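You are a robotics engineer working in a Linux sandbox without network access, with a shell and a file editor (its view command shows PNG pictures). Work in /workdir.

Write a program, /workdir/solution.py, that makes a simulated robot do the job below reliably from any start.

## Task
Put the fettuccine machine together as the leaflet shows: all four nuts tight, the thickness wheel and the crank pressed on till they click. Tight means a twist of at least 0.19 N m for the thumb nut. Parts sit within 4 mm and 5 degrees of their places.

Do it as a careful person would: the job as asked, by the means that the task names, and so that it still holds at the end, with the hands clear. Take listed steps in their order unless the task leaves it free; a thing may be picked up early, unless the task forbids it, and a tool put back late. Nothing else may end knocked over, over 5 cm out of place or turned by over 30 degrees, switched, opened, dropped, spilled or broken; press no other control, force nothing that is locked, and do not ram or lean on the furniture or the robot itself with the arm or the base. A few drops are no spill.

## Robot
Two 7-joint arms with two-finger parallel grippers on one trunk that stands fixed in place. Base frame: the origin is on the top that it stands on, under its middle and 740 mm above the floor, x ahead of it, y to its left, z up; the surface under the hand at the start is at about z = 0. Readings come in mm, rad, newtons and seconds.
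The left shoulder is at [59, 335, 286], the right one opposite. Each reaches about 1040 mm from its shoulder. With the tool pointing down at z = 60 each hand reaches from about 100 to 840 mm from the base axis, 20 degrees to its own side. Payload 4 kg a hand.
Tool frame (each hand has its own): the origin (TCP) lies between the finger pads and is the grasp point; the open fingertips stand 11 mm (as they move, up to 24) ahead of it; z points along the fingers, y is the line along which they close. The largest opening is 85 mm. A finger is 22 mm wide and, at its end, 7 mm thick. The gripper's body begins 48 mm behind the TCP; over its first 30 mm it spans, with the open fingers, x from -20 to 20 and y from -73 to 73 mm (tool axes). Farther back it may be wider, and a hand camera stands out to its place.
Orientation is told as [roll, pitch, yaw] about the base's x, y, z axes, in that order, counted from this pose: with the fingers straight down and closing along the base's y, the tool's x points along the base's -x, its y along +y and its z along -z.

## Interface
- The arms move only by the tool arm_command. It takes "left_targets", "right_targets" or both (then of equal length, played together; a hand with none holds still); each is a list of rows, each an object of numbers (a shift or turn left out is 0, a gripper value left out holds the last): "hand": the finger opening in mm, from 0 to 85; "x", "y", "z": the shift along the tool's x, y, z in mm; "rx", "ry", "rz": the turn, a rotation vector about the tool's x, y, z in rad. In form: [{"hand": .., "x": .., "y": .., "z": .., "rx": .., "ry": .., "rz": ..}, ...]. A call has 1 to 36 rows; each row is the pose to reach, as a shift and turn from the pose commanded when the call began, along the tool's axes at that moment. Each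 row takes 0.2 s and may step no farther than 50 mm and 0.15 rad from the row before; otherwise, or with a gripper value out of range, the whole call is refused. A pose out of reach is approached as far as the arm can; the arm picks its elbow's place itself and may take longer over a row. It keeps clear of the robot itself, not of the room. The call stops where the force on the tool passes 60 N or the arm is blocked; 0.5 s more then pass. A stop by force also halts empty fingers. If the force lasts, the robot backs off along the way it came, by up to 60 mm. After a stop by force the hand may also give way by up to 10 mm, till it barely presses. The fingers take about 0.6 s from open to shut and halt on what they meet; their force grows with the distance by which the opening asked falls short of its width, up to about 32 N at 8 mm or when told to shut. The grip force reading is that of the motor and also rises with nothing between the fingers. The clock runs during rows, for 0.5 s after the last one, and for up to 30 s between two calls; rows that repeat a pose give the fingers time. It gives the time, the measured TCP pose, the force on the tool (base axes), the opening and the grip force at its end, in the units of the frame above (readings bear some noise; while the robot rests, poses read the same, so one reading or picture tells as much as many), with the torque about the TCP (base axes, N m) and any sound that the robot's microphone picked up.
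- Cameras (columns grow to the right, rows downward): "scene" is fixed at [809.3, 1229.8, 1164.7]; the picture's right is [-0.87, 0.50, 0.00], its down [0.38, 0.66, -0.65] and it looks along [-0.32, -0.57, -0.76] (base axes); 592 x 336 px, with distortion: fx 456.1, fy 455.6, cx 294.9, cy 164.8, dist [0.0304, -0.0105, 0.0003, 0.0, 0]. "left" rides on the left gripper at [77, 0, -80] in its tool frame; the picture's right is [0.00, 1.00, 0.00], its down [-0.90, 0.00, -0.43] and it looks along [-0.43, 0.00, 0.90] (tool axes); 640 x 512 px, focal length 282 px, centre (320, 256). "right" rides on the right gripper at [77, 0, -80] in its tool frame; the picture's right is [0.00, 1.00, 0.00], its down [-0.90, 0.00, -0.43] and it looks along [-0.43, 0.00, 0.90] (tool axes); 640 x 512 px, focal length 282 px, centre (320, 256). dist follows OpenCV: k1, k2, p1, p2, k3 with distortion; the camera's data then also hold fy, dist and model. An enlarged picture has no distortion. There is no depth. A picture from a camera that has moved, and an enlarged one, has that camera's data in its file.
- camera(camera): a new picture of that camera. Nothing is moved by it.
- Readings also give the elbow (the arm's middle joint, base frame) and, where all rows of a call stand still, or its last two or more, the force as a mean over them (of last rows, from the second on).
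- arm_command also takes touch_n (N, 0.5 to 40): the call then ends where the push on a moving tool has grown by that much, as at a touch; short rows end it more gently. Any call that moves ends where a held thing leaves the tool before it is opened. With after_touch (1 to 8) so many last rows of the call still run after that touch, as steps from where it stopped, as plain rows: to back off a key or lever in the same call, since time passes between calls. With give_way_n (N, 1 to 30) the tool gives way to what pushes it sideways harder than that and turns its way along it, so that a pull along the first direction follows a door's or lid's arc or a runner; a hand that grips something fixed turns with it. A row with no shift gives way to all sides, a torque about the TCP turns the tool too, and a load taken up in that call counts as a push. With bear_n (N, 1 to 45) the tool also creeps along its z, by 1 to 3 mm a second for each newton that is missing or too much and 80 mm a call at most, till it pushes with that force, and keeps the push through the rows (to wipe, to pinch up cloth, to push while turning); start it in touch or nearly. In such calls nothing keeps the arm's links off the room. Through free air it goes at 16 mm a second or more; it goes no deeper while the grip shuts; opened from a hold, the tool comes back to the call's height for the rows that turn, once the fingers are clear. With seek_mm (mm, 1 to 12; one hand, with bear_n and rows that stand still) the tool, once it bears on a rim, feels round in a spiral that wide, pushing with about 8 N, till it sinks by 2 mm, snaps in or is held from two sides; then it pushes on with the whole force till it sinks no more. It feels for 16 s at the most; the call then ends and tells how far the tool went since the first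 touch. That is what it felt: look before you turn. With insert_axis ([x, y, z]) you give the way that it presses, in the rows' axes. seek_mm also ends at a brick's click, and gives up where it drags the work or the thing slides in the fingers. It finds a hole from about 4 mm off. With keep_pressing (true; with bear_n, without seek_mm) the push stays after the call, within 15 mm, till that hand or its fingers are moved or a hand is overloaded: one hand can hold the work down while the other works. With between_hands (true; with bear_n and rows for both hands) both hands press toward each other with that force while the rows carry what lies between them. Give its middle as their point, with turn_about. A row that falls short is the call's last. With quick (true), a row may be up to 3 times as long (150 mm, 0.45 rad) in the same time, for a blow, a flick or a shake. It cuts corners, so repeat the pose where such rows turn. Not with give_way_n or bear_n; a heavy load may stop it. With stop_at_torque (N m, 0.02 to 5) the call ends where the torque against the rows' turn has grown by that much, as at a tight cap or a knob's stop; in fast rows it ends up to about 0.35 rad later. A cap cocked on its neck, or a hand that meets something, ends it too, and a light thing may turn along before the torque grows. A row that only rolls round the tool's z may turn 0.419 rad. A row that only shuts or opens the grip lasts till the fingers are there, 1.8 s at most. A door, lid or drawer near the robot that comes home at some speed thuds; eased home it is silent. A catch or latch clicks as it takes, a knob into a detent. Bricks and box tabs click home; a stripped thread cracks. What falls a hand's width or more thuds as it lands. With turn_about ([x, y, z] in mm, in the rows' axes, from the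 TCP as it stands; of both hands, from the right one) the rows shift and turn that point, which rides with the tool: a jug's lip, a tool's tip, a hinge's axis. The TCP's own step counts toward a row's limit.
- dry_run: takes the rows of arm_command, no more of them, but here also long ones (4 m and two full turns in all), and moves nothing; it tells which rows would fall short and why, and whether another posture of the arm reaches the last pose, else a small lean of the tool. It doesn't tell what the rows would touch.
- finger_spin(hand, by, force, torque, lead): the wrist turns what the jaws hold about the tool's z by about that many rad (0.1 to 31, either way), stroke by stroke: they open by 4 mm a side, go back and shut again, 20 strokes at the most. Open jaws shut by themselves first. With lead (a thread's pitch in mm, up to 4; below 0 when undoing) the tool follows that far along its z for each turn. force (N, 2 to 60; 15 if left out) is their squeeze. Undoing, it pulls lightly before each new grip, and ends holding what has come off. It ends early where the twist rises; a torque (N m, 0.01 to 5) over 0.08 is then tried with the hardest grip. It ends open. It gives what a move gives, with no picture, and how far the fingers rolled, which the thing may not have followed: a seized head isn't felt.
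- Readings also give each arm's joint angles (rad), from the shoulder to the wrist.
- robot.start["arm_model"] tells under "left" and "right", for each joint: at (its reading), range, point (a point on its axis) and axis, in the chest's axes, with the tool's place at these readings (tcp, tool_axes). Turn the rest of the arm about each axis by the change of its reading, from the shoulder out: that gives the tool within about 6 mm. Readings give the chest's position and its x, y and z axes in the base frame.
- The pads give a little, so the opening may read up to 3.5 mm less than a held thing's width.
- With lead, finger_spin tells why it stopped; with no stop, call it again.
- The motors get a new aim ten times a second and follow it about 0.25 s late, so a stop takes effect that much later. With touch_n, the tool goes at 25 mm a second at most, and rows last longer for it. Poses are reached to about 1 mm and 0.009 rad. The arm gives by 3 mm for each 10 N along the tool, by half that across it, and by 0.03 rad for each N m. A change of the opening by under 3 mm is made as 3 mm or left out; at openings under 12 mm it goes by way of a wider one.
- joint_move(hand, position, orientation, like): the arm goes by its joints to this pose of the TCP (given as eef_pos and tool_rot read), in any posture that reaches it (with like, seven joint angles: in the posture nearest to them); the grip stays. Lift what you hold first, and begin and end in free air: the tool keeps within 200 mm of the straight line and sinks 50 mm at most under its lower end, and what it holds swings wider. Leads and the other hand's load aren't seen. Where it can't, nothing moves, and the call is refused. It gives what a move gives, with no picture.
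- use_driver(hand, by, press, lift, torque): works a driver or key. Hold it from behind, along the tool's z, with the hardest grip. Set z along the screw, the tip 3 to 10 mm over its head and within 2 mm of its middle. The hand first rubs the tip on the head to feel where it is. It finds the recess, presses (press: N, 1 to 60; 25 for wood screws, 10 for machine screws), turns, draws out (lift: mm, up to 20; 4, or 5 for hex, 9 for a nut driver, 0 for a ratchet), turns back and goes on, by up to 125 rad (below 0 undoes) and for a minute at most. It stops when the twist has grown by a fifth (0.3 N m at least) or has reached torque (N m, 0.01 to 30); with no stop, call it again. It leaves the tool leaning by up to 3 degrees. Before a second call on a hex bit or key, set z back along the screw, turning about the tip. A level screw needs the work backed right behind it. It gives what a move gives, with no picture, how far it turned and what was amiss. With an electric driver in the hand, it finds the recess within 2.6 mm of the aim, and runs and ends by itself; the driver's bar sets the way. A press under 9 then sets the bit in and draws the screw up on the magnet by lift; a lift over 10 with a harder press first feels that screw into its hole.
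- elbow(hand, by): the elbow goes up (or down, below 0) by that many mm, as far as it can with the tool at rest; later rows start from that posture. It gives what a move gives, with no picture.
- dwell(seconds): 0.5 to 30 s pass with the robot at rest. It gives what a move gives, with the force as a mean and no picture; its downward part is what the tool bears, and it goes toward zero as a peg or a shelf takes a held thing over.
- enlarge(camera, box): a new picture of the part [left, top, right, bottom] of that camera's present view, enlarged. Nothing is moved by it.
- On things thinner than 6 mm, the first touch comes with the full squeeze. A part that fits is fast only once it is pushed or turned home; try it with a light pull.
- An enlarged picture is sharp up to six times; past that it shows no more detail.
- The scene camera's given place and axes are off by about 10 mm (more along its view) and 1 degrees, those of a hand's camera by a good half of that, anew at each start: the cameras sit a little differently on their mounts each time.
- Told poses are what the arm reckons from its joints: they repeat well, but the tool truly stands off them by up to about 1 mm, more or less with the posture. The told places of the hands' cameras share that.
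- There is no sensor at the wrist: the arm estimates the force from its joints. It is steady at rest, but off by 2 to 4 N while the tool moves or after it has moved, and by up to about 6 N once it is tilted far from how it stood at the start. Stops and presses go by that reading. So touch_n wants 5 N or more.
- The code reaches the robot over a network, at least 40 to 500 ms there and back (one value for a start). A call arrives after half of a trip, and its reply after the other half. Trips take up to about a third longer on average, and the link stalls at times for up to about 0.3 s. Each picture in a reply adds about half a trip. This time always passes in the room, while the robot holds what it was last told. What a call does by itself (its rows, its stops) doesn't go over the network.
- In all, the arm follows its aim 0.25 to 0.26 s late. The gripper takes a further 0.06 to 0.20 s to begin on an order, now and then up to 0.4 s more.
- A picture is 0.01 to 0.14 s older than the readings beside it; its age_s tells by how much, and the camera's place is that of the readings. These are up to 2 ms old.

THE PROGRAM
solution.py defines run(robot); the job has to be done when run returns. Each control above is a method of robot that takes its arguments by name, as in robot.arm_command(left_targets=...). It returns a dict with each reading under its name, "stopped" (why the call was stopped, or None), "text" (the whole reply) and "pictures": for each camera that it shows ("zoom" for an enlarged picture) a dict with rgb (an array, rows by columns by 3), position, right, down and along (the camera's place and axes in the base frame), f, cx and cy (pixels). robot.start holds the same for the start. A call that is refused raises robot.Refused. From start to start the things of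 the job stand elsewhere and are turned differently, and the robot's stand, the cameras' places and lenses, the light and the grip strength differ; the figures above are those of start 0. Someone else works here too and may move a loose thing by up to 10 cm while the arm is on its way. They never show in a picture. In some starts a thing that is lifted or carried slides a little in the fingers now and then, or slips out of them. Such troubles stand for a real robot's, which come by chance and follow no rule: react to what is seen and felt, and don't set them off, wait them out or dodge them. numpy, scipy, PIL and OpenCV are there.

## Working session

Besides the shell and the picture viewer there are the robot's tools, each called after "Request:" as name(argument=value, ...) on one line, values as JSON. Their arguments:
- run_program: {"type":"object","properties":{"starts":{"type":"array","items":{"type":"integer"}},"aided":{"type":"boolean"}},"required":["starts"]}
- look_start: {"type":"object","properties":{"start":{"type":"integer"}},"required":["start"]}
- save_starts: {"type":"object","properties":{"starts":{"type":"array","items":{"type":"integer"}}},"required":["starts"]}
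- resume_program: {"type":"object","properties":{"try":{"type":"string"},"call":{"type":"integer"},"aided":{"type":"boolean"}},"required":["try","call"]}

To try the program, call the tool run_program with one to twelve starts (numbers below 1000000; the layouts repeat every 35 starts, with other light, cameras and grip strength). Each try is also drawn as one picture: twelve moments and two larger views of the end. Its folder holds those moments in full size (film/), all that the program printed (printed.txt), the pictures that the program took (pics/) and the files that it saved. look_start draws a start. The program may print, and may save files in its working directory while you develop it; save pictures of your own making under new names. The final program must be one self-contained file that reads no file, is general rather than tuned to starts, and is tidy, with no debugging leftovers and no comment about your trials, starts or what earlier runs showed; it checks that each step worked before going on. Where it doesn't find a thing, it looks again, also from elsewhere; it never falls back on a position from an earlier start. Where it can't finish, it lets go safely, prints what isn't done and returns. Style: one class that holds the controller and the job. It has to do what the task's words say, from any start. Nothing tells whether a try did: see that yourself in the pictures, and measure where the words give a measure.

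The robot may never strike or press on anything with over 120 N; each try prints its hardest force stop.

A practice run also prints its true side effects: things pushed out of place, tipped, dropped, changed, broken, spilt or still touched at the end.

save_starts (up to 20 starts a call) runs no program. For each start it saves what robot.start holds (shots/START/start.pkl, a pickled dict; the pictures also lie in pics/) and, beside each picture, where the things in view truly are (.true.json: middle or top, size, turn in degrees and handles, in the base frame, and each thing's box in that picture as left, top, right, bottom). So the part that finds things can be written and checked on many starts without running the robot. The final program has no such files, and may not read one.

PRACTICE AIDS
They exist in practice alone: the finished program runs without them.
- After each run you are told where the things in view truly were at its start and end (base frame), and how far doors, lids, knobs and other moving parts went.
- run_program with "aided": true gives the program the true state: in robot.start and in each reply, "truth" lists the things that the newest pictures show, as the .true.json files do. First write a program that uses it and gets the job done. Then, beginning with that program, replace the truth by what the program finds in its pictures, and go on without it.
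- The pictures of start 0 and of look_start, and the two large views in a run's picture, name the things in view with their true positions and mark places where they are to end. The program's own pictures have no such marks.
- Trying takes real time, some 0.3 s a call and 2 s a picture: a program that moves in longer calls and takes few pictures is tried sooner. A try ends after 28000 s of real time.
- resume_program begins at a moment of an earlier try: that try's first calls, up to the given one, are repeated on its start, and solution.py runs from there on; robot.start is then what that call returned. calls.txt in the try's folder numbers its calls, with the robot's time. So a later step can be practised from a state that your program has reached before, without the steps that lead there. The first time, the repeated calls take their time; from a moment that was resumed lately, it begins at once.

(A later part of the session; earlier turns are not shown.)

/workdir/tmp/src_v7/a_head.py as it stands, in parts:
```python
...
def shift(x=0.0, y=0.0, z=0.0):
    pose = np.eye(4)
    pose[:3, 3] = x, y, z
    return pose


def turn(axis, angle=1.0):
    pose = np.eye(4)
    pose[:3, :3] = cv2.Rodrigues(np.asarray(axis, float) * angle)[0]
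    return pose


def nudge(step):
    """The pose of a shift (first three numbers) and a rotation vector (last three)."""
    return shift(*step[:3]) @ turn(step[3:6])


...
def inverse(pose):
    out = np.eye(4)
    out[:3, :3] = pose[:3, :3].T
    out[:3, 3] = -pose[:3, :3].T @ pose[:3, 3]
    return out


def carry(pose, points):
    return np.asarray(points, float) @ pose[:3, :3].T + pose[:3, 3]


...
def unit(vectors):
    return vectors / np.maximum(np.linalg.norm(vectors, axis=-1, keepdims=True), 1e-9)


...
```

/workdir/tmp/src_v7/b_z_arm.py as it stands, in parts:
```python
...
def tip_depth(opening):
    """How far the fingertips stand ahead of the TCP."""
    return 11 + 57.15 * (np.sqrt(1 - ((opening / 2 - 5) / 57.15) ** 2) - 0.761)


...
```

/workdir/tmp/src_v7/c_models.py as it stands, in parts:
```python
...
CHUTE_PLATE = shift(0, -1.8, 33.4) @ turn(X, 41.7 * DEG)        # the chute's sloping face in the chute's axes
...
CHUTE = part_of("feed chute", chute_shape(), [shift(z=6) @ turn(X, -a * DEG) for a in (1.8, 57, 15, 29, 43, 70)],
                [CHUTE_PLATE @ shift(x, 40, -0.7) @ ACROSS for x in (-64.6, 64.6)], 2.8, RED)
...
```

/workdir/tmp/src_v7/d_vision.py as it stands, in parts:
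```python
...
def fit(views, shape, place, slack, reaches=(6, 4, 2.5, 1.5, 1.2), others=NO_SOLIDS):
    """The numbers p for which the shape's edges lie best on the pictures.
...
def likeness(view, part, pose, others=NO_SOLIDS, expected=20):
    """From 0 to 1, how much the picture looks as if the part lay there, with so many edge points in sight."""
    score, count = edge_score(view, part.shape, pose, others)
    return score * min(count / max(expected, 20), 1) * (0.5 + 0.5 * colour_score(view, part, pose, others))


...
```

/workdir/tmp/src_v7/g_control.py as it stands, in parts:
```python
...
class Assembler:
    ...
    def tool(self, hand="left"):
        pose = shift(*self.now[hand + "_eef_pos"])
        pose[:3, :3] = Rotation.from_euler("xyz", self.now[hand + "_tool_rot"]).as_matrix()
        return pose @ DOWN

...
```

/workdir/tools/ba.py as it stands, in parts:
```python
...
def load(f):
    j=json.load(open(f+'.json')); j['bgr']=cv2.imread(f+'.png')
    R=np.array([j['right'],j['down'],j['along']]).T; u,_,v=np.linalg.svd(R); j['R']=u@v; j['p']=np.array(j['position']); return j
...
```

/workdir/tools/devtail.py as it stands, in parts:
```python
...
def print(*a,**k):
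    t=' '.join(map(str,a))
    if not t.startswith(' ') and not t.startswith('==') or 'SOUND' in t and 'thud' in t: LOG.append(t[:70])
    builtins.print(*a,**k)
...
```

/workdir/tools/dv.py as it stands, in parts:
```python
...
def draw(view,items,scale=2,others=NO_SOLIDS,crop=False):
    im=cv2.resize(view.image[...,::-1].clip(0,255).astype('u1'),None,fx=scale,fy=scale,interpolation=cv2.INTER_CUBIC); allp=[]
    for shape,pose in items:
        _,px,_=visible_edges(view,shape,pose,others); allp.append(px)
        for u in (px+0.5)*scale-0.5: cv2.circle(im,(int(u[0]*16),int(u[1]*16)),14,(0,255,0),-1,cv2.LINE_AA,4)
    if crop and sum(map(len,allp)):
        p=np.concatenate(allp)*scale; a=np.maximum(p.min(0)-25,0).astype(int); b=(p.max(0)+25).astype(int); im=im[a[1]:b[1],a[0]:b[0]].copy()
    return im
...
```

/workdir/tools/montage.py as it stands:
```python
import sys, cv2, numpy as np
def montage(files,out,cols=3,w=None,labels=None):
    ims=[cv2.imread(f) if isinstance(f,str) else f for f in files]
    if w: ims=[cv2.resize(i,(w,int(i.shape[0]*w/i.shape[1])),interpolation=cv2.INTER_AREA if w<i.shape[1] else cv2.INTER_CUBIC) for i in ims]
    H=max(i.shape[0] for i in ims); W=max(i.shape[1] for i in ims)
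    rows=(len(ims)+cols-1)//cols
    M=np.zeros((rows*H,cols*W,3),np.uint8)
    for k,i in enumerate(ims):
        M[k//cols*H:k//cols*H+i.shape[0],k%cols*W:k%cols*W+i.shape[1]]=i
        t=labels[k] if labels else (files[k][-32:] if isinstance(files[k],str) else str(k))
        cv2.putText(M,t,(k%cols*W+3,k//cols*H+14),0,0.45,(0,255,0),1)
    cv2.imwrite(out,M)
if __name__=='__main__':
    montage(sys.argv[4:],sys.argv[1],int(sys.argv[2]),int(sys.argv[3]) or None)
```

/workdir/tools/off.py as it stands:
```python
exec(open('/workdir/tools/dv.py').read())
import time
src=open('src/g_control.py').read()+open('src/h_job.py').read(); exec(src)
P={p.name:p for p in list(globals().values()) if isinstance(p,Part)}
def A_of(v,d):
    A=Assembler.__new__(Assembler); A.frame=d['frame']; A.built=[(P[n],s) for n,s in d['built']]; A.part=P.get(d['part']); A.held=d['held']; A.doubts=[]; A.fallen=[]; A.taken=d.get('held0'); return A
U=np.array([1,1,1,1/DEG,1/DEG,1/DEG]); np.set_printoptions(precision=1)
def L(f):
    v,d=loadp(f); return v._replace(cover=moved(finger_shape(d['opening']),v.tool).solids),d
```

View /workdir/tmp/m.png

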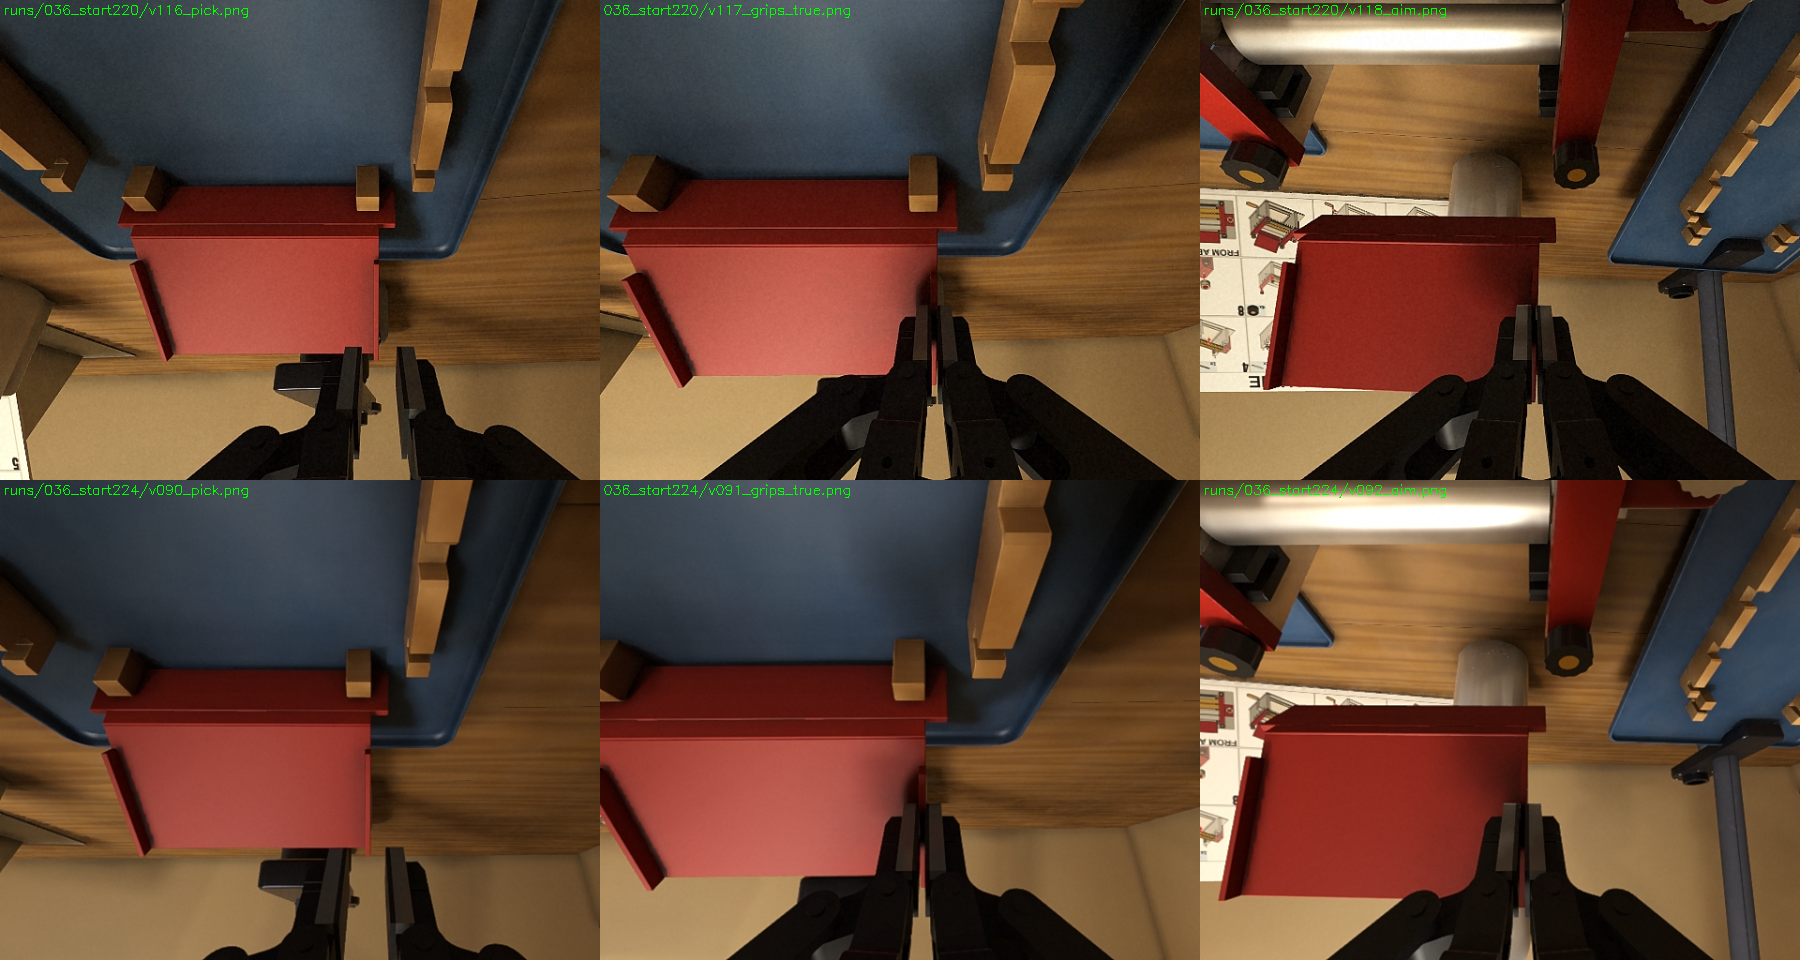

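```bash
cd /workdir; cat tmp/t3.py; for s in 211 212 218 222 223 225 226 227 228 229; do echo "== $s"; tools/log.sh 036 $s 13 14 | grep -v MARK | cut -c1-100; done; cat src/b_solids.py | sed -n '/^# ---.*hand/,$p' | head -60; grep -n "def tip_depth" -A8 src/*.py
```

```text
exec(open('tools/off.py').read())
import re
np.set_printoptions(precision=1,suppress=True,linewidth=200)
c0=(CHUTE.shape.points.min(0)+CHUTE.shape.points.max(0))/2
for run in sorted(glob.glob('runs/03[123]_start*')):
    fs=sorted(glob.glob(run+'/v*.pkl'))
    for k,f in enumerate(fs[:-1]):
        if 'grips_true' not in f: continue
        d2=pickle.load(open(fs[k+1],'rb'))
        if d2['part']!='feed chute' or 'aim' not in fs[k+1]: continue
        v,d=L(f[:-15]); taken=d2['held0']
        T=[t for t in d['truth'] if 'chute' in t['name']][0]; T2=[t for t in d2['truth'] if 'chute' in t['name']][0]
        e=v.tool[:3,:3].T@(T['centre']-carry(v.tool@taken,c0))
        t2=View(*d2['view']).tool
        e2=t2[:3,:3].T@(T2['centre']-carry(t2@taken,c0))
        p=fit([v],CHUTE.shape,lambda p,_:(v.camera,v.tool@nudge(p)@taken),[2.5,1,2.5,.02,.02,.02],(4,2.5,1.5,1.2))
        txt=open(run+'/printed.txt').read()
        n=int(f.split('/v')[1][:3])
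        hz=re.findall(r'hover \[.*?\] z ([\d.]+)',txt[:txt.index('v%03d hand'%(n+1))])[-1]
        print(run[5:].ljust(12),'hover z',hz,'at grip',e,'fit',p*U,'later',e2,'open %.1f %.1f'%(d['opening'],d2['opening']),'tilt',T['tilt'])
== 211
 v089 spot feed chute 0.66 [238.9 18.3 6.5] [-1.5 -1.3 83.6] 
 hover [0 0.2 0.4 0 0 0 ] z 6.9 ['0.65', '0.62']
 v092 hand 0.76 [-0.7 1. -1.2 -0.7 0.7 0.3] NOM 
 v093 hand 0.75 [-0.8 1. -1.3 -0.8 0.8 0.3] NOM 
 v094 inspect feed chute 0.84 [-1.1 -0.1 0.9 -1.7 0 0 ] 
== 212
 v088 spot feed chute 0.73 [247.3 6.1 6.7] [-1.4 -1.4 91.8] 
 hover [ 0.1 -0.1 0.7 0 0 0 ] z 7.4 ['0.71', '0.65']
 v091 hand 0.81 [-0.4 0 -0.4 -0.8 0.6 0.4] NOM 
 v091 frame True [ 0.1 -1.3 0.4 0.2]
 v092 hand 0.76 [-0.5 0.6 -0.9 -0.7 0.9 0.7] NOM 
 v093 inspect feed chute 0.84 [-0.2 -0.1 0.7 -1.6 0 0 ] 
== 218
 v089 spot feed chute 0.70 [240.3 24.7 6.2] [-1.4 -1.4 89.1] 
 hover [ 0.1 0 0.7 0 0 0 ] z 6.9 ['0.69', '0.60']
 v092 hand 0.75 [-1.3 1.3 -1.6 -0.5 0.6 0.3] NOM 
 v093 hand 0.78 [-1.5 1.2 -1.7 -0.3 1.3 1. ] NOM 
 v094 inspect feed chute 0.78 [-0.2 -0.1 0.9 -1.6 -0.1 0.1] 
== 222
 v110 spot feed chute 0.69 [258.3 15.3 6.3] [-1.4 -1.4 90 ] 
 hover [ 0.2 -0.2 0.8 0 0 -0.1] z 7.1 ['0.68', '0.68']
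 v113 hand 0.75 [-0.3 0.2 -1. -0.6 1. 0.5] NOM 
 v114 hand 0.73 [-0.5 0 -1.7 -0.8 1.2 0.6] NOM 
 v115 inspect feed chute 0.80 [-0.6 0.1 0.6 -1.5 0 0.1] 
== 223
 v090 spot feed chute 0.64 [340.9 721.8 7.3] [-44.5 -44.4 81.7] 
 hover [0 0.6 -0.4 0 0 0 ] z 6.5 ['0.64', '0.64']
 v093 hand 0.66 [-1.7 4.1 -3.7 1.7 1.5 0.7] NOM 
 v094 hand 0.67 [-1.5 4.4 -3.7 1.8 1.5 0.8] NOM 
 v095 inspect feed chute 0.68 [-0.8 0.1 0.6 -1.6 0.1 0 ] 
== 225
 v088 spot feed chute 0.64 [267.9 41.2 6.9] [-1.5 -1.2 76.2] 
 hover [0 -0.1 0.2 0 0 -0.1] z 7.1 ['0.64', '0.64']
 v091 hand 0.75 [-0.7 0.7 -0.9 -0.3 0.8 0.8] NOM 
 v091 frame True [ 0.2 -1.8 0.3 0.5]
 v092 hand 0.76 [-0.8 0.6 -1.3 -0.5 1. 0.8] NOM 
 v093 inspect feed chute 0.84 [-0.6 0.1 0.3 -1.5 0 0 ] 
== 226
 v087 spot feed chute 0.71 [263.4 -14. 6.6] [-1.3 -1.6 99. ] 
 hover [ 0.1 0 0.7 0 0 0 ] z 7.2 ['0.71', '0.68']
 v090 hand 0.77 [-0.9 0.3 -2. -0.5 1.4 0.7] NOM 
 v091 hand 0.75 [-1. 0.4 -2. -0.5 1.5 0.7] NOM 
 v092 inspect feed chute 0.81 [-0.5 -0.1 0.9 -1.5 0.1 0.1] 
== 227
 v091 spot feed chute 0.68 [238.6 -2.5 6.1] [-1.4 -1.4 91.7] 
 hover [ 0.1 0 0.8 0 0 0.1] z 6.9 ['0.65', '0.60']
 v094 hand 0.77 [-0.3 0.9 -1.4 -0.3 0.9 0.9] NOM 
 v095 hand 0.75 [-0.5 1.1 -1.3 -0.5 1. 0.9] NOM 
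 v096 inspect feed chute 0.80 [0 -0.1 0.7 -1.6 0.1 0.1] 
== 228
 v096 spot feed chute 0.63 [260.3 32.3 6.1] [-1.5 -1.3 80.8] 
 hover [0 0.2 1. 0 0 0.2] z 7.1 ['0.58', '0.63']
 v099 hand 0.70 [-0.9 1.5 -0.6 -0.6 0.9 1.2] NOM 
 v099 frame True [ 0.5 -1.5 0.5 0.7]
 v100 hand 0.70 [-0.8 2. -1.5 -0.6 0.8 1. ] NOM 
 [643] feel left 1.8 lower [-2.1, -0.6, -1.3]
 v101 inspect feed chute 0.82 [ 0.4 -0.1 0.5 -1.5 -0.1 0.1] 
== 229
 v091 spot feed chute 0.64 [237.3 26.9 6.6] [-1.4 -1.5 92.4] 
 hover [-0.3 0.2 0.6 0 0 -0.1] z 7.1 ['0.59', '0.56']
 v094 hand 0.73 [-0.6 0.3 -1.3 -0.7 0.9 0.7] NOM 
 v095 hand 0.69 [-0.9 1. -2. -0.6 0.8 0.6] NOM 
 v096 inspect feed chute 0.78 [ 0.1 -0.1 0.9 -1.7 0.2 0.1] 
src/b_z_arm.py:9:def tip_depth(opening):
src/b_z_arm.py-10-    """How far the fingertips stand ahead of the TCP."""
src/b_z_arm.py-11-    return 11 + 57.15 * (np.sqrt(1 - ((opening / 2 - 5) / 57.15) ** 2) - 0.761)
src/b_z_arm.py-12-
src/b_z_arm.py-13-
src/b_z_arm.py-14-def finger_shape(opening):
src/b_z_arm.py-15-    """The pads and links of both fingers, and the gripper's body."""
src/b_z_arm.py-16-    half, tip, parts = opening / 2, tip_depth(opening), [box((-38, 38), (-38, 38), (-150, -70))]
src/b_z_arm.py-17-    for outline, wide in (([(-0.3, 0.5), (7.5, 0.5), (7.5, -38), (-0.3, -38)], 11.5),
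```

```bash
cd /workdir; cat > tmp/t4.py <<'E'
exec(open('tools/off.py').read())
import re
np.set_printoptions(precision=1,suppress=True,linewidth=200)
for run in sorted(glob.glob('runs/03[1236]_start*')):
    fs=sorted(glob.glob(run+'/v*.pkl'))
    for k,f in enumerate(fs[:-1]):
        if 'grips_true' not in f: continue
        d2=pickle.load(open(fs[k+1],'rb'))
        if d2['part']!='feed chute' or 'aim' not in fs[k+1]: continue
        v,d=L(f[:-15]); taken=d2['held0']
        g=inverse(CHUTE_PLATE)@inverse(taken)
        lean=np.degrees(np.arcsin(g[1,2]))
        p=fit([v],CHUTE.shape,lambda p,_:(v.camera,v.tool@nudge(p)@taken),[2.5,1,2.5,.02,.02,.02],(4,2.5,1.5,1.2))
        txt=open(run+'/printed.txt').read()
        n=int(f.split('/v')[1][:3])
        h=re.findall(r'v%03d hand.*'%(n+1),txt)[0][5:52]
        tip=carry(inverse(CHUTE_PLATE)@inverse(nudge(p)@taken),(0,0,tip_depth(2.8)))
        print(run[5:].ljust(12),'tool',v.tool[:3,3].round(),'lean %.0f'%lean,'side %.0f'%g[0,3],'tip',tip,'fit',p*U,'open %.1f %.1f'%(d['opening'],d2['opening']),h)
E
python3 tmp/t4.py
```

```text
031_start11  tool [ 156. -105.   85.] lean -0 side -65 tip [-64.3  40.4   0.5] fit [ 0.3  0.4 -0.2  0.2  0.3 -0.2] open 3.1 3.1 hand 0.22 [-1.   1.8 -0.7  0.2  1.1  1.1] TRUE-
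031_start13  tool [270. 660.  40.] lean -0 side -65 tip [-64.5  39.3   1.4] fit [-0.3  0.2  0.8  0.1 -0.9  0.2] open 2.9 3.1 hand 0.77 [-1.6  4.8 -3.4  1.7  1.8  1.1] TRUE-
031_start21  tool [189. -28.  86.] lean -0 side -65 tip [-64.4  39.6   0.3] fit [-0.3  0.2 -0.3  0.  -0.1  0.2] open 2.8 3.2 hand 0.78 [-1.1  1.6 -1.  -0.1  1.2  1.1] TRUE-
031_start24  tool [131. -21.  85.] lean -0 side -65 tip [-65.3  39.9   1.1] fit [-0.2 -0.6  0.5  0.3  0.3  0.3] open 2.9 3.1 hand 0.68 [-0.3  0.3 -1.  -0.3  1.   0.6] TRUE-
031_start30  tool [ 133. -101.   86.] lean -0 side -65 tip [-64.3  40.2   1.1] fit [ 0.   0.2  0.5 -0.1  0.4  0. ] open 2.8 3.2 hand 0.82 [-1.5  0.9 -1.9 -0.5  1.5  1.2] TRUE-
031_start32  tool [147. -49.  37.] lean -0 side -65 tip [-63.7  40.1   0.4] fit [-0.5  0.9 -0.2  0.1  1.3 -0.4] open 2.6 3.3 hand 0.76 [-1.2  0.8 -0.7 -0.8  1.   1.2] TRUE-
031_start34  tool [208. -54.  85.] lean -0 side -65 tip [-65.1  39.4   1.5] fit [-0.5 -0.1  0.9  1.  -0.3 -0.4] open 3.3 3.3 hand 0.73 [-3.6  7.  -6.1  0.4  4.6  4.2] TRUE-
031_start6   tool [ 142. -139.   86.] lean -0 side -65 tip [-64.3  40.2   0.1] fit [ 0.2  0.1 -0.5 -0.4  0.1 -0.5] open 3.2 3.2 hand 0.78 [-0.8  1.9 -1.8 -0.2  1.4  1.4] TRUE-
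031_start9   tool [225. -54.  84.] lean -0 side -65 tip [-65.4  39.2   1.2] fit [-1.  -0.6  0.6  0.4  0.5 -0.1] open 2.9 3.2 hand 0.68 [-0.7  2.9 -1.9 -0.   1.3  1.3] TRUE-
032_start1   tool [128. -60.  37.] lean -0 side -65 tip [-64.1  39.5  -0.4] fit [-1.1  0.2 -0.9 -0.5  1.3 -0.4] open 3.2 3.2 hand 0.72 [-1.1  1.4 -1.  -1.   1.2  1.5] TRUE-
032_start10  tool [132. -54.  86.] lean -0 side -65 tip [-63.9  40.2   1.4] fit [-0.1  0.6  0.8 -0.2  0.7  0.2] open 2.8 3.2 hand 0.70 [-1.7  0.2 -1.5 -0.8  1.2  0.8] TRUE-
032_start12  tool [174. -70.  39.] lean -0 side -65 tip [-64.4  39.6   2. ] fit [-0.9  0.3  1.4  0.2  1.1  0.1] open 2.9 3.2 hand 0.71 [-2.9  3.3 -3.9 -0.9  3.   2.4] TRUE-
032_start14  tool [78. 76. 38.] lean -0 side 65 tip [64.7 40.2  0.1] fit [-0.2  0.1 -0.5  0.1  0.8  0. ] open 2.8 3.2 hand 0.67 [ 5.1  9.2 -9.3  1.1 -5.7 -4.9] TRUE-
032_start15  tool [169. -13.  43.] lean -0 side -65 tip [-64.8  39.9   1. ] fit [-0.6 -0.2  0.5  0.1  1.2  0.2] open 2.7 3.1 hand 0.81 [-1.5  1.6 -2.4 -1.   1.7  1.1] TRUE-
032_start16  tool [264. -58.  85.] lean -0 side -65 tip [-64.9  39.5   1.4] fit [-0.7 -0.2  0.8  0.1  0.5  0.2] open 2.9 3.1 hand 0.81 [-1.   1.3 -1.6 -0.6  1.2  0.7] TRUE-
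032_start17  tool [138. -67.  37.] lean -0 side -65 tip [-65.   40.6  -0.4] fit [-0.1 -0.3 -1.   0.2  1.4 -0.3] open 3.2 3.2 hand 0.72 [-0.3  0.  -1.2 -1.   1.   1. ] TRUE-
032_start18  tool [234. -31.  86.] lean -0 side -65 tip [-64.4  40.1   1.2] fit [-0.2  0.3  0.6  0.3  0.8  0.3] open 2.9 3.2 hand 0.79 [-1.  -0.3 -1.1 -0.7  1.   0.6] TRUE-
032_start19  tool [200. -68.  90.] lean -0 side -65 tip [-64.4  39.8   0.7] fit [-0.4  0.1  0.1 -0.1  0.3  0.1] open 2.9 3.2 hand 0.78 [-1.5  2.2 -2.4  0.4  1.7  1.5] TRUE-
032_start2   tool [124. -62.  37.] lean -0 side -65 tip [-64.4  39.    0.4] fit [-1.6  0.2 -0.2 -0.   1.3 -0.2] open 2.8 3.1 hand 0.79 [-0.9  1.  -0.5 -1.   1.2  1.1] TRUE-
032_start22  tool [147. -96.  86.] lean -0 side -65 tip [-64.9  39.3   2. ] fit [-0.9 -0.   1.4  0.6  0.4 -0.2] open 2.7 3.0 hand 0.80 [-1.3  3.  -2.6 -0.3  1.7  1.6] TRUE-
032_start8   tool [226. -41.  85.] lean -0 side -65 tip [-64.6  39.2   1.6] fit [-0.9  0.2  1.   0.6  0.4 -0. ] open 2.7 3.0 hand 0.80 [-1.3  1.8 -1.3 -0.5  0.9  0.8] TRUE-
033_start0   tool [240. -48.  85.] lean -0 side -65 tip [-64.6  40.1   1.1] fit [-0.1  0.   0.5  0.2  0.4  0.1] open 3.2 3.2 hand 0.73 [-1.4 -0.1 -1.4 -0.6  1.2  0.7] TRUE-
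033_start20  tool [180. -87.  85.] lean -0 side -65 tip [-65.2  40.    1. ] fit [-0.3 -0.5  0.4  0.4  0.5  0.3] open 2.7 3.1 hand 0.78 [-0.9  0.5 -1.4 -0.4  1.2  0.7] TRUE-
033_start23  tool [222. -43.  85.] lean -0 side -65 tip [-65.   39.9   1.1] fit [-0.3 -0.2  0.5  0.3  0.5  0.2] open 2.9 2.9 hand 0.76 [-0.8  0.6 -0.6 -0.5  1.   0.6] TRUE-
033_start25  tool [232. -59.  85.] lean -0 side -65 tip [-64.5  39.2   1.4] fit [-0.8  0.2  0.8  0.4  0.2  0. ] open 2.9 3.2 hand 0.72 [-1.1  2.  -2.4 -0.2  1.1  0.8] TRUE-
033_start27  tool [198. -97.  85.] lean -0 side -65 tip [-64.   39.2   0.7] fit [-0.9  0.8  0.1  0.3  0.2  0. ] open 2.8 3.1 hand 0.78 [-3.6  6.4 -6.1  1.7  3.5  3.1] TRUE-
033_start28  tool [242. -59.  84.] lean -0 side -65 tip [-64.4  39.3   0.6] fit [-0.8  0.2 -0.  -0.   0.4  0.4] open 2.9 2.9 hand 0.73 [-0.8  0.6 -0.7 -0.5  0.5 -0.1] TRUE-
033_start29  tool [231. -41.  85.] lean -0 side -65 tip [-63.5  39.5   0.7] fit [-0.3  1.   0.1 -0.2 -0.3 -0.1] open 2.7 3.2 hand 0.64 [-1.7  2.7 -2.2 -0.2  1.5  1.2] TRUE-
033_start31  tool [226. -25.  85.] lean -0 side -65 tip [-64.   39.1   1.5] fit [-1.   0.9  0.9  0.6  0.2  0.2] open 3.2 3.2 hand 0.77 [-1.1  2.3 -1.5 -0.1  0.9  0.9] TRUE-
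033_start33  tool [249. -53.  86.] lean -0 side -65 tip [-64.3  38.7   2.4] fit [-1.4  0.4  1.8  0.2  0.4 -0.4] open 2.7 3.2 hand 0.18 [-4.7  4.5 -4.9 -0.6  5.3  4.4] TRUE-
033_start4   tool [196. -83.  85.] lean -0 side -65 tip [-65.   39.2   0.8] fit [-1.3 -0.4  0.2  0.   1.1  0.5] open 3.1 3.1 hand 0.79 [-1.3 -0.7 -0.3 -1.1  1.2  0.2] TRUE-
036_start211 tool [217. -44.  85.] lean -0 side -65 tip [-64.3  39.5   0.4] fit [-0.8  0.3  1.2  0.1  0.6  0.1] open 3.0 3.3 hand 0.76 [-0.7  1.  -1.2 -0.7  0.7  0.3]  NOM 
036_start212 tool [235. -59.  84.] lean -0 side -65 tip [-64.8  39.4   0. ] fit [-0.8 -0.   0.7  0.5  0.6  0.1] open 2.8 2.8 hand 0.81 [-0.4  0.  -0.4 -0.8  0.6  0.4]  NOM 
036_start218 tool [224. -40.  84.] lean -0 side -65 tip [-64.3  39.6   0.1] fit [-0.5  0.4  0.8  0.2  0.1  0.1] open 2.8 3.2 hand 0.75 [-1.3  1.3 -1.6 -0.5  0.6  0.3]  NOM 
036_start220 tool [135. -53.  85.] lean -0 side -65 tip [-64.7  39.8   0.8] fit [-0.3  0.1  1.5  0.4  0.3 -0.3] open 3.2 3.2 hand 0.28 [-1.6  1.5 -1.5  0.1  1.5  1.1]  NOM 
036_start222 tool [244. -49.  85.] lean -0 side -65 tip [-65.1  39.7   0.2] fit [-0.5 -0.4  0.9  0.4  0.5  0.3] open 2.8 2.8 hand 0.75 [-0.3  0.2 -1.  -0.6  1.   0.5]  NOM 
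036_start223 tool [269. 659.  40.] lean -0 side -65 tip [-64.   39.8   0.4] fit [ 0.2  0.7  1.1  0.3 -1.1  0.3] open 3.0 3.3 hand 0.66 [-1.7  4.1 -3.7  1.7  1.5  0.7]  NOM 
036_start224 tool [149. -52.  86.] lean -0 side -65 tip [-64.4  39.5   1.4] fit [-0.7  0.4  2.1  0.4  0.5 -0.3] open 2.9 3.2 hand 0.20 [-0.5 -0.8 -0.8 -0.1  0.3 -0.2]  NOM 
036_start225 tool [238. -18.  85.] lean -0 side -65 tip [-65.1  39.9  -0. ] fit [-0.3 -0.2  0.7  0.6  0.5  0.3] open 3.3 3.3 hand 0.75 [-0.7  0.7 -0.9 -0.3  0.8  0.8]  NOM 
036_start226 tool [259. -80.  85.] lean -0 side -65 tip [-65.   40.2   0.1] fit [ 0.  -0.5  0.8 -0.1  0.4  0.2] open 3.2 3.2 hand 0.77 [-0.9  0.3 -2.  -0.5  1.4  0.7]  NOM 
036_start227 tool [225. -68.  84.] lean -0 side -65 tip [-65.   39.6  -0.1] fit [-0.6 -0.3  0.6  0.3  0.4  0.2] open 3.2 3.2 hand 0.77 [-0.3  0.9 -1.4 -0.3  0.9  0.9]  NOM 
036_start228 tool [236. -29.  84.] lean -0 side -65 tip [-64.4  39.4  -0.5] fit [-0.8  0.5  0.3  0.6  0.4 -0.1] open 3.2 3.2 hand 0.70 [-0.9  1.5 -0.6 -0.6  0.9  1.2]  NOM 
036_start229 tool [225. -38.  85.] lean -0 side -65 tip [-64.6  40.2   0.3] fit [-0.1  0.1  1.   0.2  0.7  0.1] open 2.6 2.6 hand 0.73 [-0.6  0.3 -1.3 -0.7  0.9  0.7]  NOM 
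```

```bash
cd /workdir; ls runs/036_start220/ | grep -v '^v' ; ls runs/036_start220/film runs/036_start220/pics | head -24; python3 tools/montage.py tmp/m.png 2 900 shots/10/pics/*scene.png runs/036_start220/v115*.png runs/036_start220/v119*.png runs/036_start224/v093*.png; sed -n 735,752p runs/036_start220/calls.txt; sed -n 590,606p runs/036_start224/calls.txt
```

```text
calls.txt
film
film.png
pics
printed.txt
solution.py
runs/036_start220/film:
00_0s.png
01_83s.png
02_194s.png
03_309s.png
04_477s.png
05_917s.png
06_1138s.png
07_1766s.png
08_2222s.png
09_2812s.png
10_3913s.png
11_4322s.png

runs/036_start220/pics:
000_left.json
000_left.png
000_right.json
000_right.png
000_scene.json
000_scene.png
005_zoom.json
005_zoom.png
009_zoom.json
735 2636.5 s arm_command
736 2639.3 s arm_command
737 2640.6 s arm_command
738 2642.0 s dwell
739 2642.4 s enlarge
740 2645.3 s arm_command
741 2647.6 s arm_command
742 2651.1 s joint_move
743 2652.4 s dwell
744 2652.8 s enlarge
745 2665.4 s joint_move
746 2667.7 s arm_command
747 2670.0 s arm_command
748 2671.4 s arm_command
749 2672.7 s arm_command
750 2674.2 s arm_command
751 2676.2 s arm_command
752 2677.4 s joint_move
590 2063.2 s dwell
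591 2063.4 s enlarge
592 2064.8 s arm_command
593 2067.4 s arm_command
594 2068.7 s arm_command
595 2069.8 s dwell
596 2069.9 s enlarge
597 2072.3 s arm_command
598 2074.3 s arm_command
599 2077.3 s joint_move
600 2078.5 s dwell
601 2078.6 s enlarge
602 2090.7 s joint_move
603 2092.7 s arm_command
604 2094.8 s arm_command
605 2096.0 s arm_command
606 2097.0 s arm_command
```

View /workdir/tmp/m.png

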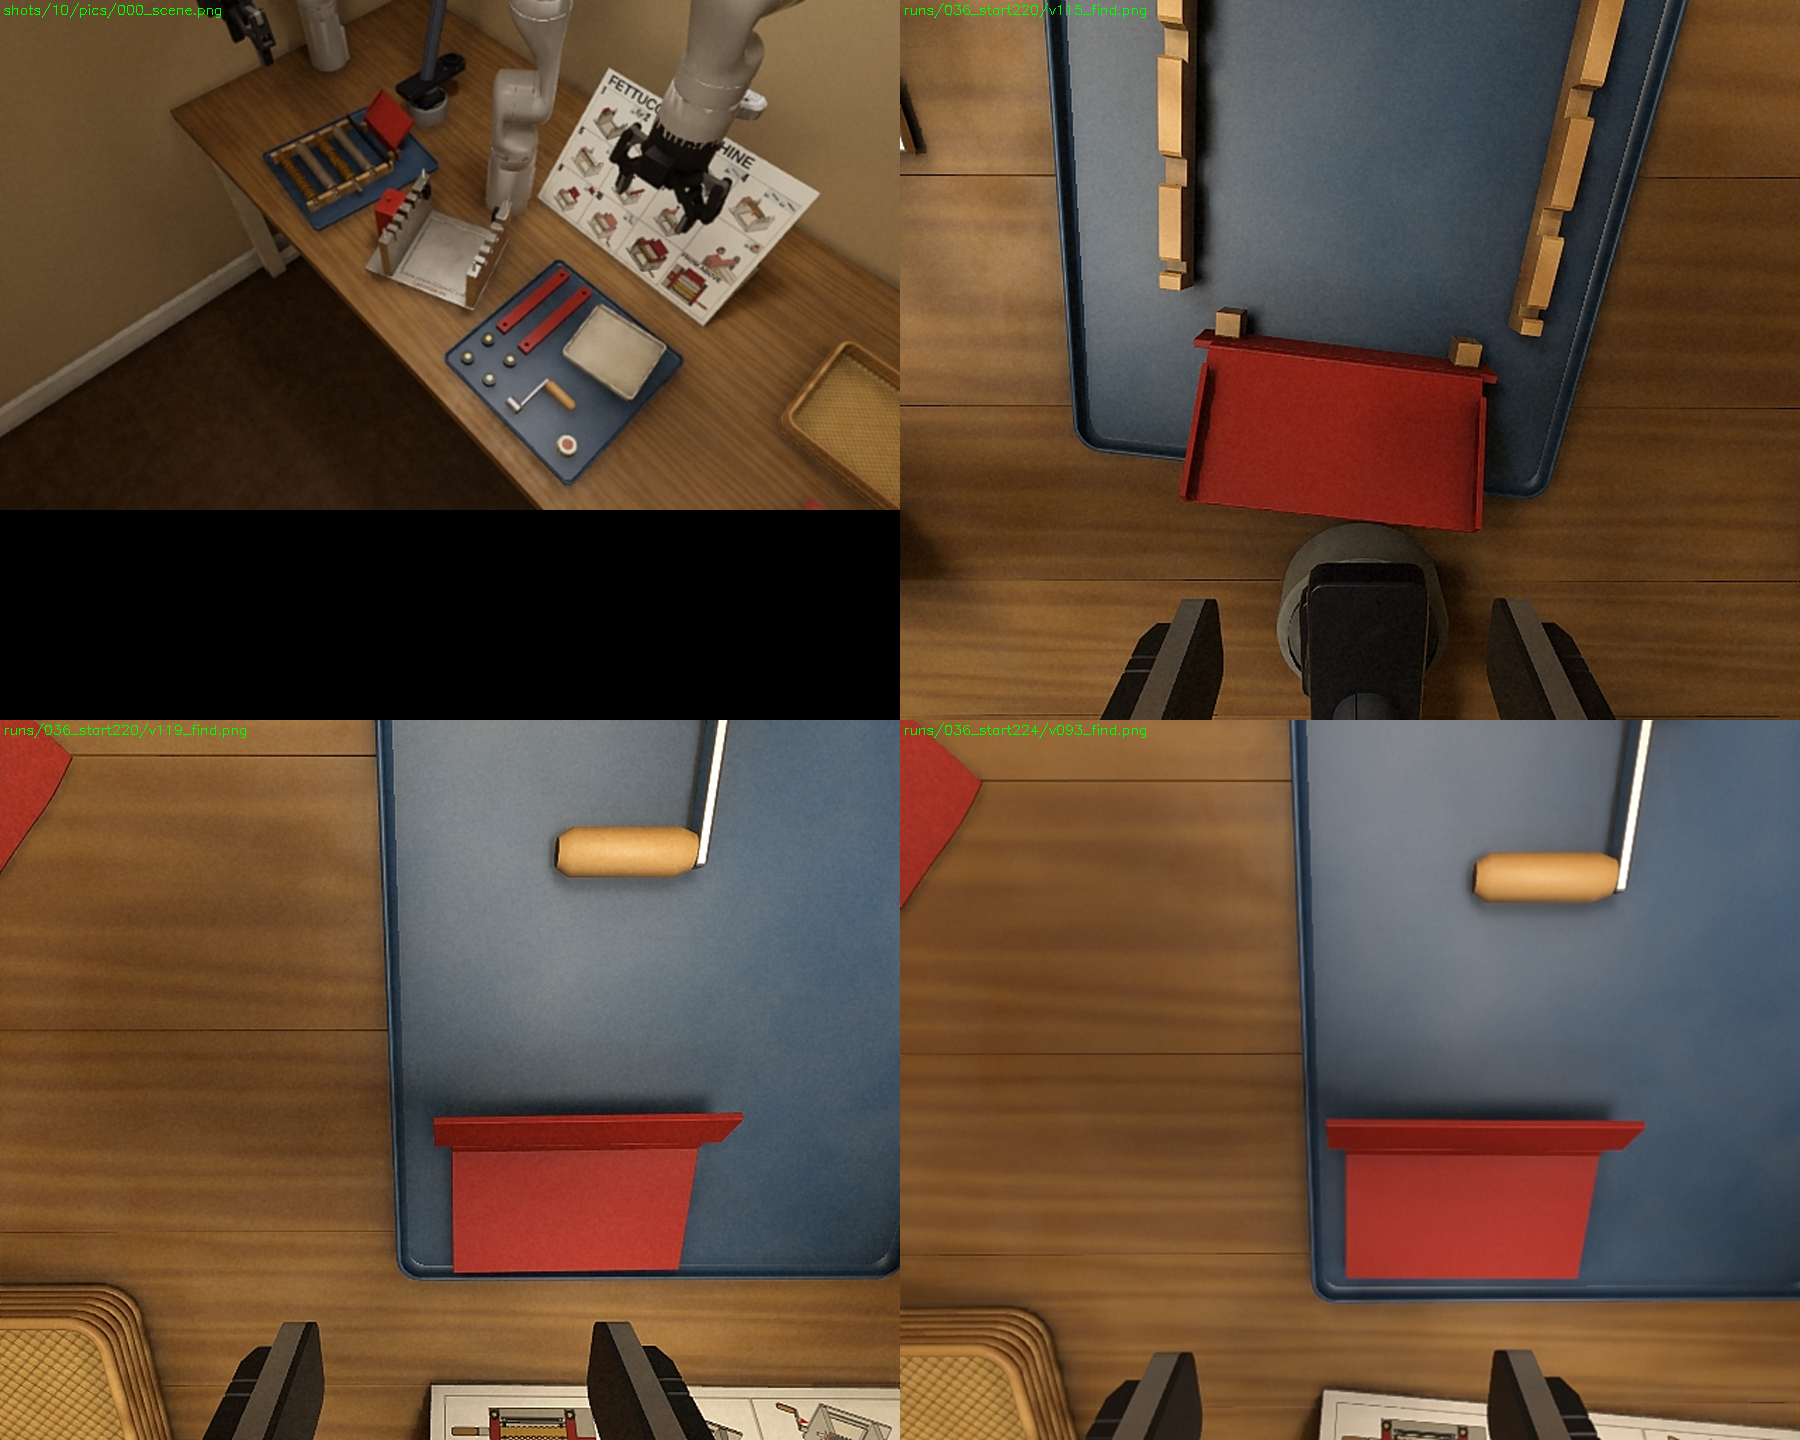

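```bash
cd /workdir; python3 - <<'E'
import cv2,numpy as np
fs=['runs/036_start220/v115_find.png','runs/036_start220/v118_aim.png','runs/036_start224/v089_find.png','runs/036_start220/v116_pick.png']
import sys; sys.path.insert(0,'tools')
from montage import montage
ims=[]
for f,(x0,y0) in zip(fs,((220,340),(470,190),(220,340),(260,340))):
    i=cv2.imread(f); print(i.shape)
    c=cv2.resize(np.clip(255*(i[y0:y0+170,x0:x0+170]/255.)**0.6,0,255).astype(np.uint8),None,fx=4,fy=4,interpolation=cv2.INTER_CUBIC)
    for k in range(0,170,20):
        cv2.putText(c,str(x0+k),(4*k,30),0,0.4,(0,255,255),1); cv2.putText(c,str(y0+k),(0,4*k+4),0,0.4,(0,255,255),1)
        for m in range(0,170,20): cv2.circle(c,(4*k,4*m),1,(0,255,255),-1)
    ims.append(c)
montage(ims,'tmp/m.png',2,None,fs)
E
```

```text
(512, 640, 3)
(512, 640, 3)
(512, 640, 3)
(512, 640, 3)
```

View /workdir/tmp/m.png

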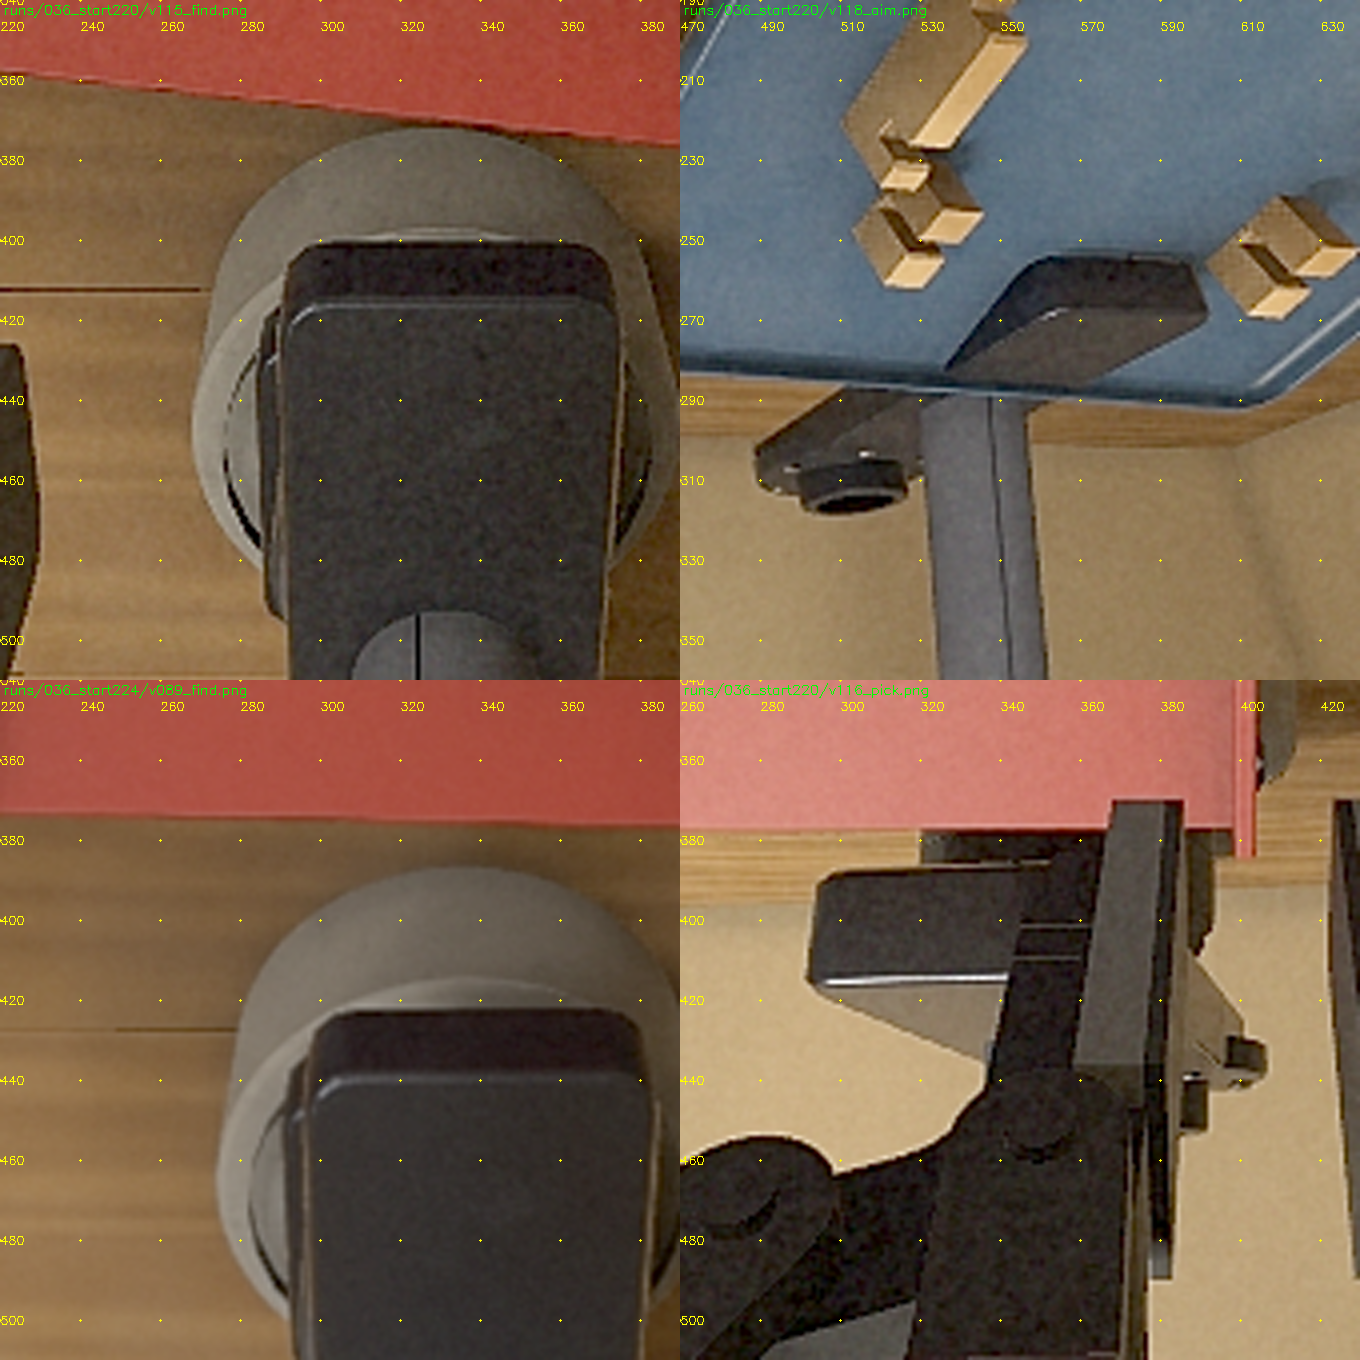

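```bash
cd /workdir; cat > tmp/t5.py <<'E'
exec(open('tools/off.py').read())
def ray(f,u):
    v,d=L(f); r=np.r_[(np.array(u)-v[2])/v[1],1]; return v.camera[:3,3],unit(v.camera[:3,:3]@r)
def tri(*rs):
    A=sum(np.eye(3)-np.outer(d,d) for o,d in rs); b=sum((np.eye(3)-np.outer(d,d))@o for o,d in rs); p=np.linalg.solve(A,b); return p,[np.linalg.norm(np.cross(p-o,d)).round(1) for o,d in rs]
R='runs/036_start220/'
print(tri(ray(R+'v115',(333,415)),ray(R+'v118',(582,267))))
print(tri(ray(R+'v115',(333,401)),ray(R+'v118',(578,254))))
print(tri(ray(R+'v115',(292,415)),ray(R+'v116',(291,415)),ray(R+'v118',(562,268))))
for f,g in ((R+'v117',R+'v118'),('runs/036_start224/v091','runs/036_start224/v092')):
    v,d=L(f); v2,d2=L(g); pts=carry(v.tool@d2['held0'],CHUTE.shape.points); print(pts.min(0),pts.max(0), 'goal tool',v2.tool[:3,3])
    # sag
    A=A_of(v2,d2); best=[]
    for sag in np.arange(0,0.7,0.04):
        for sw in (-0.2,-0.1,0,0.1,0.2):
            st=np.array([0,0,0,np.sign(A.taken[1,3])*sag,sw,0])
            def sl(p): return shift(*p[:2],18+p[2])@turn(p[3:])@shift(z=-18)@A.taken
            p=st+fit([v2],CHUTE.shape,lambda p,_:(v2.camera,v2.tool@sl(p+st)),[3,0.5,2,.03,.03,.02],(6,4,2.5,1.5,1.2))
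            best.append((likeness(v2,CHUTE,v2.tool@sl(p)),p))
    s,p=max(best,key=first); print(s,p*U)
E
python3 tmp/t5.py
```

```text
(array([ 70.4,  -1.1, 100.7]), [np.float64(0.4), np.float64(0.4)])
(array([70. , -1.6, 83. ]), [np.float64(0.4), np.float64(0.4)])
(array([ 71.8,  25.1, 104.8]), [np.float64(1.4), np.float64(1.5), np.float64(1.5)])
[ 90.7 -65.2   7.1] [166.1  84.1  95.8] goal tool [257.1 290.1 249.9]
0.38680487274991204 [ -0.5   0.6  -1.2  -2.1 -13.   -0.3]
[104.7 -62.6   7.8] [168.7  87.2  96.1] goal tool [259.8 294.2 249.4]
0.2909358291589886 [ -0.5   0.1  -0.5   0.1 -13.7   0.4]
```

```bash
cd /workdir; cat > tmp/t6.py <<'E'
exec(open('tools/off.py').read())
import re
ims=[]
fs=['runs/036_start220/v118','runs/036_start224/v092','runs/033_start33/v102']
t=open('runs/031_start11/printed.txt').read(); fs.append('runs/031_start11/'+re.findall(r'(v\d+) hand 0.22',t)[0])
for g in fs:
    v2,d2=L(g)
    A=A_of(v2,d2); best=[]
    for sag in np.arange(0,0.4,0.05):
        for sw in np.arange(-0.8,0.8,0.06):
            st=np.array([0,0,0,np.sign(A.taken[1,3])*sag,sw,0])
            def sl(p): return shift(*p[:2],18+p[2])@turn(p[3:])@shift(z=-18)@A.taken
            p=st+fit([v2],CHUTE.shape,lambda p,_:(v2.camera,v2.tool@sl(p+st)),[3,0.5,2,.03,.03,.02],(6,4,2.5,1.5,1.2))
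            best.append((likeness(v2,CHUTE,v2.tool@sl(p)),p))
    best.sort(key=first,reverse=True)
    s,p=best[0]; print(g,[(round(s,2),(p*U).round(1)) for s,p in best[:3]], 'down in tool',-v2.tool[2,:3], 'tool z', v2.tool[:3,2])
    ims.append(draw(v2,CHUTE.shape,v2.tool@sl(p)))
from montage import montage
montage(ims,'tmp/m.png',2,None)
E
grep -n "^def draw" -A8 tools/dv.py; python3 tmp/t6.py
```

```text
13:def draw(view,items,scale=2,others=NO_SOLIDS,crop=False):
14-    im=cv2.resize(view.image[...,::-1].clip(0,255).astype('u1'),None,fx=scale,fy=scale,interpolation=cv2.INTER_CUBIC); allp=[]
15-    for shape,pose in items:
16-        _,px,_=visible_edges(view,shape,pose,others); allp.append(px)
17-        for u in (px+0.5)*scale-0.5: cv2.circle(im,(int(u[0]*16),int(u[1]*16)),14,(0,255,0),-1,cv2.LINE_AA,4)
18-    if crop and sum(map(len,allp)):
19-        p=np.concatenate(allp)*scale; a=np.maximum(p.min(0)-25,0).astype(int); b=(p.max(0)+25).astype(int); im=im[a[1]:b[1],a[0]:b[0]].copy()
20-    return im
21-def lastruns(n=1): 
runs/036_start220/v118 [(np.float64(0.68), array([  0.3,  -0.1,   2.4,  -5.6, -33.4,   0.3])), (np.float64(0.67), array([  0.4,  -0.1,   2.2,  -5.7, -33.7,   0.3])), (np.float64(0.67), array([  0.1,  -0.2,   2.2,  -5.7, -33.1,   0.3]))] down in tool [ 0.7 -0.   0.7] tool z [-0.7 -0.1 -0.7]Traceback (most recent call last):
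  File "/workdir/tmp/t6.py", line 17, in <module>
    ims.append(draw(v2,CHUTE.shape,v2.tool@sl(p)))
               ~~~~^^^^^^^^^^^^^^^^^^^^^^^^^^^^^^
  File "<string>", line 14, in draw
cv2.error: OpenCV(4.12.0) :-1: error: (-5:Bad argument) in function 'resize'
> Overload resolution failed:
>  - Argument 'fx' can not be treated as a double
>  - Argument 'fx' can not be treated as a double
```

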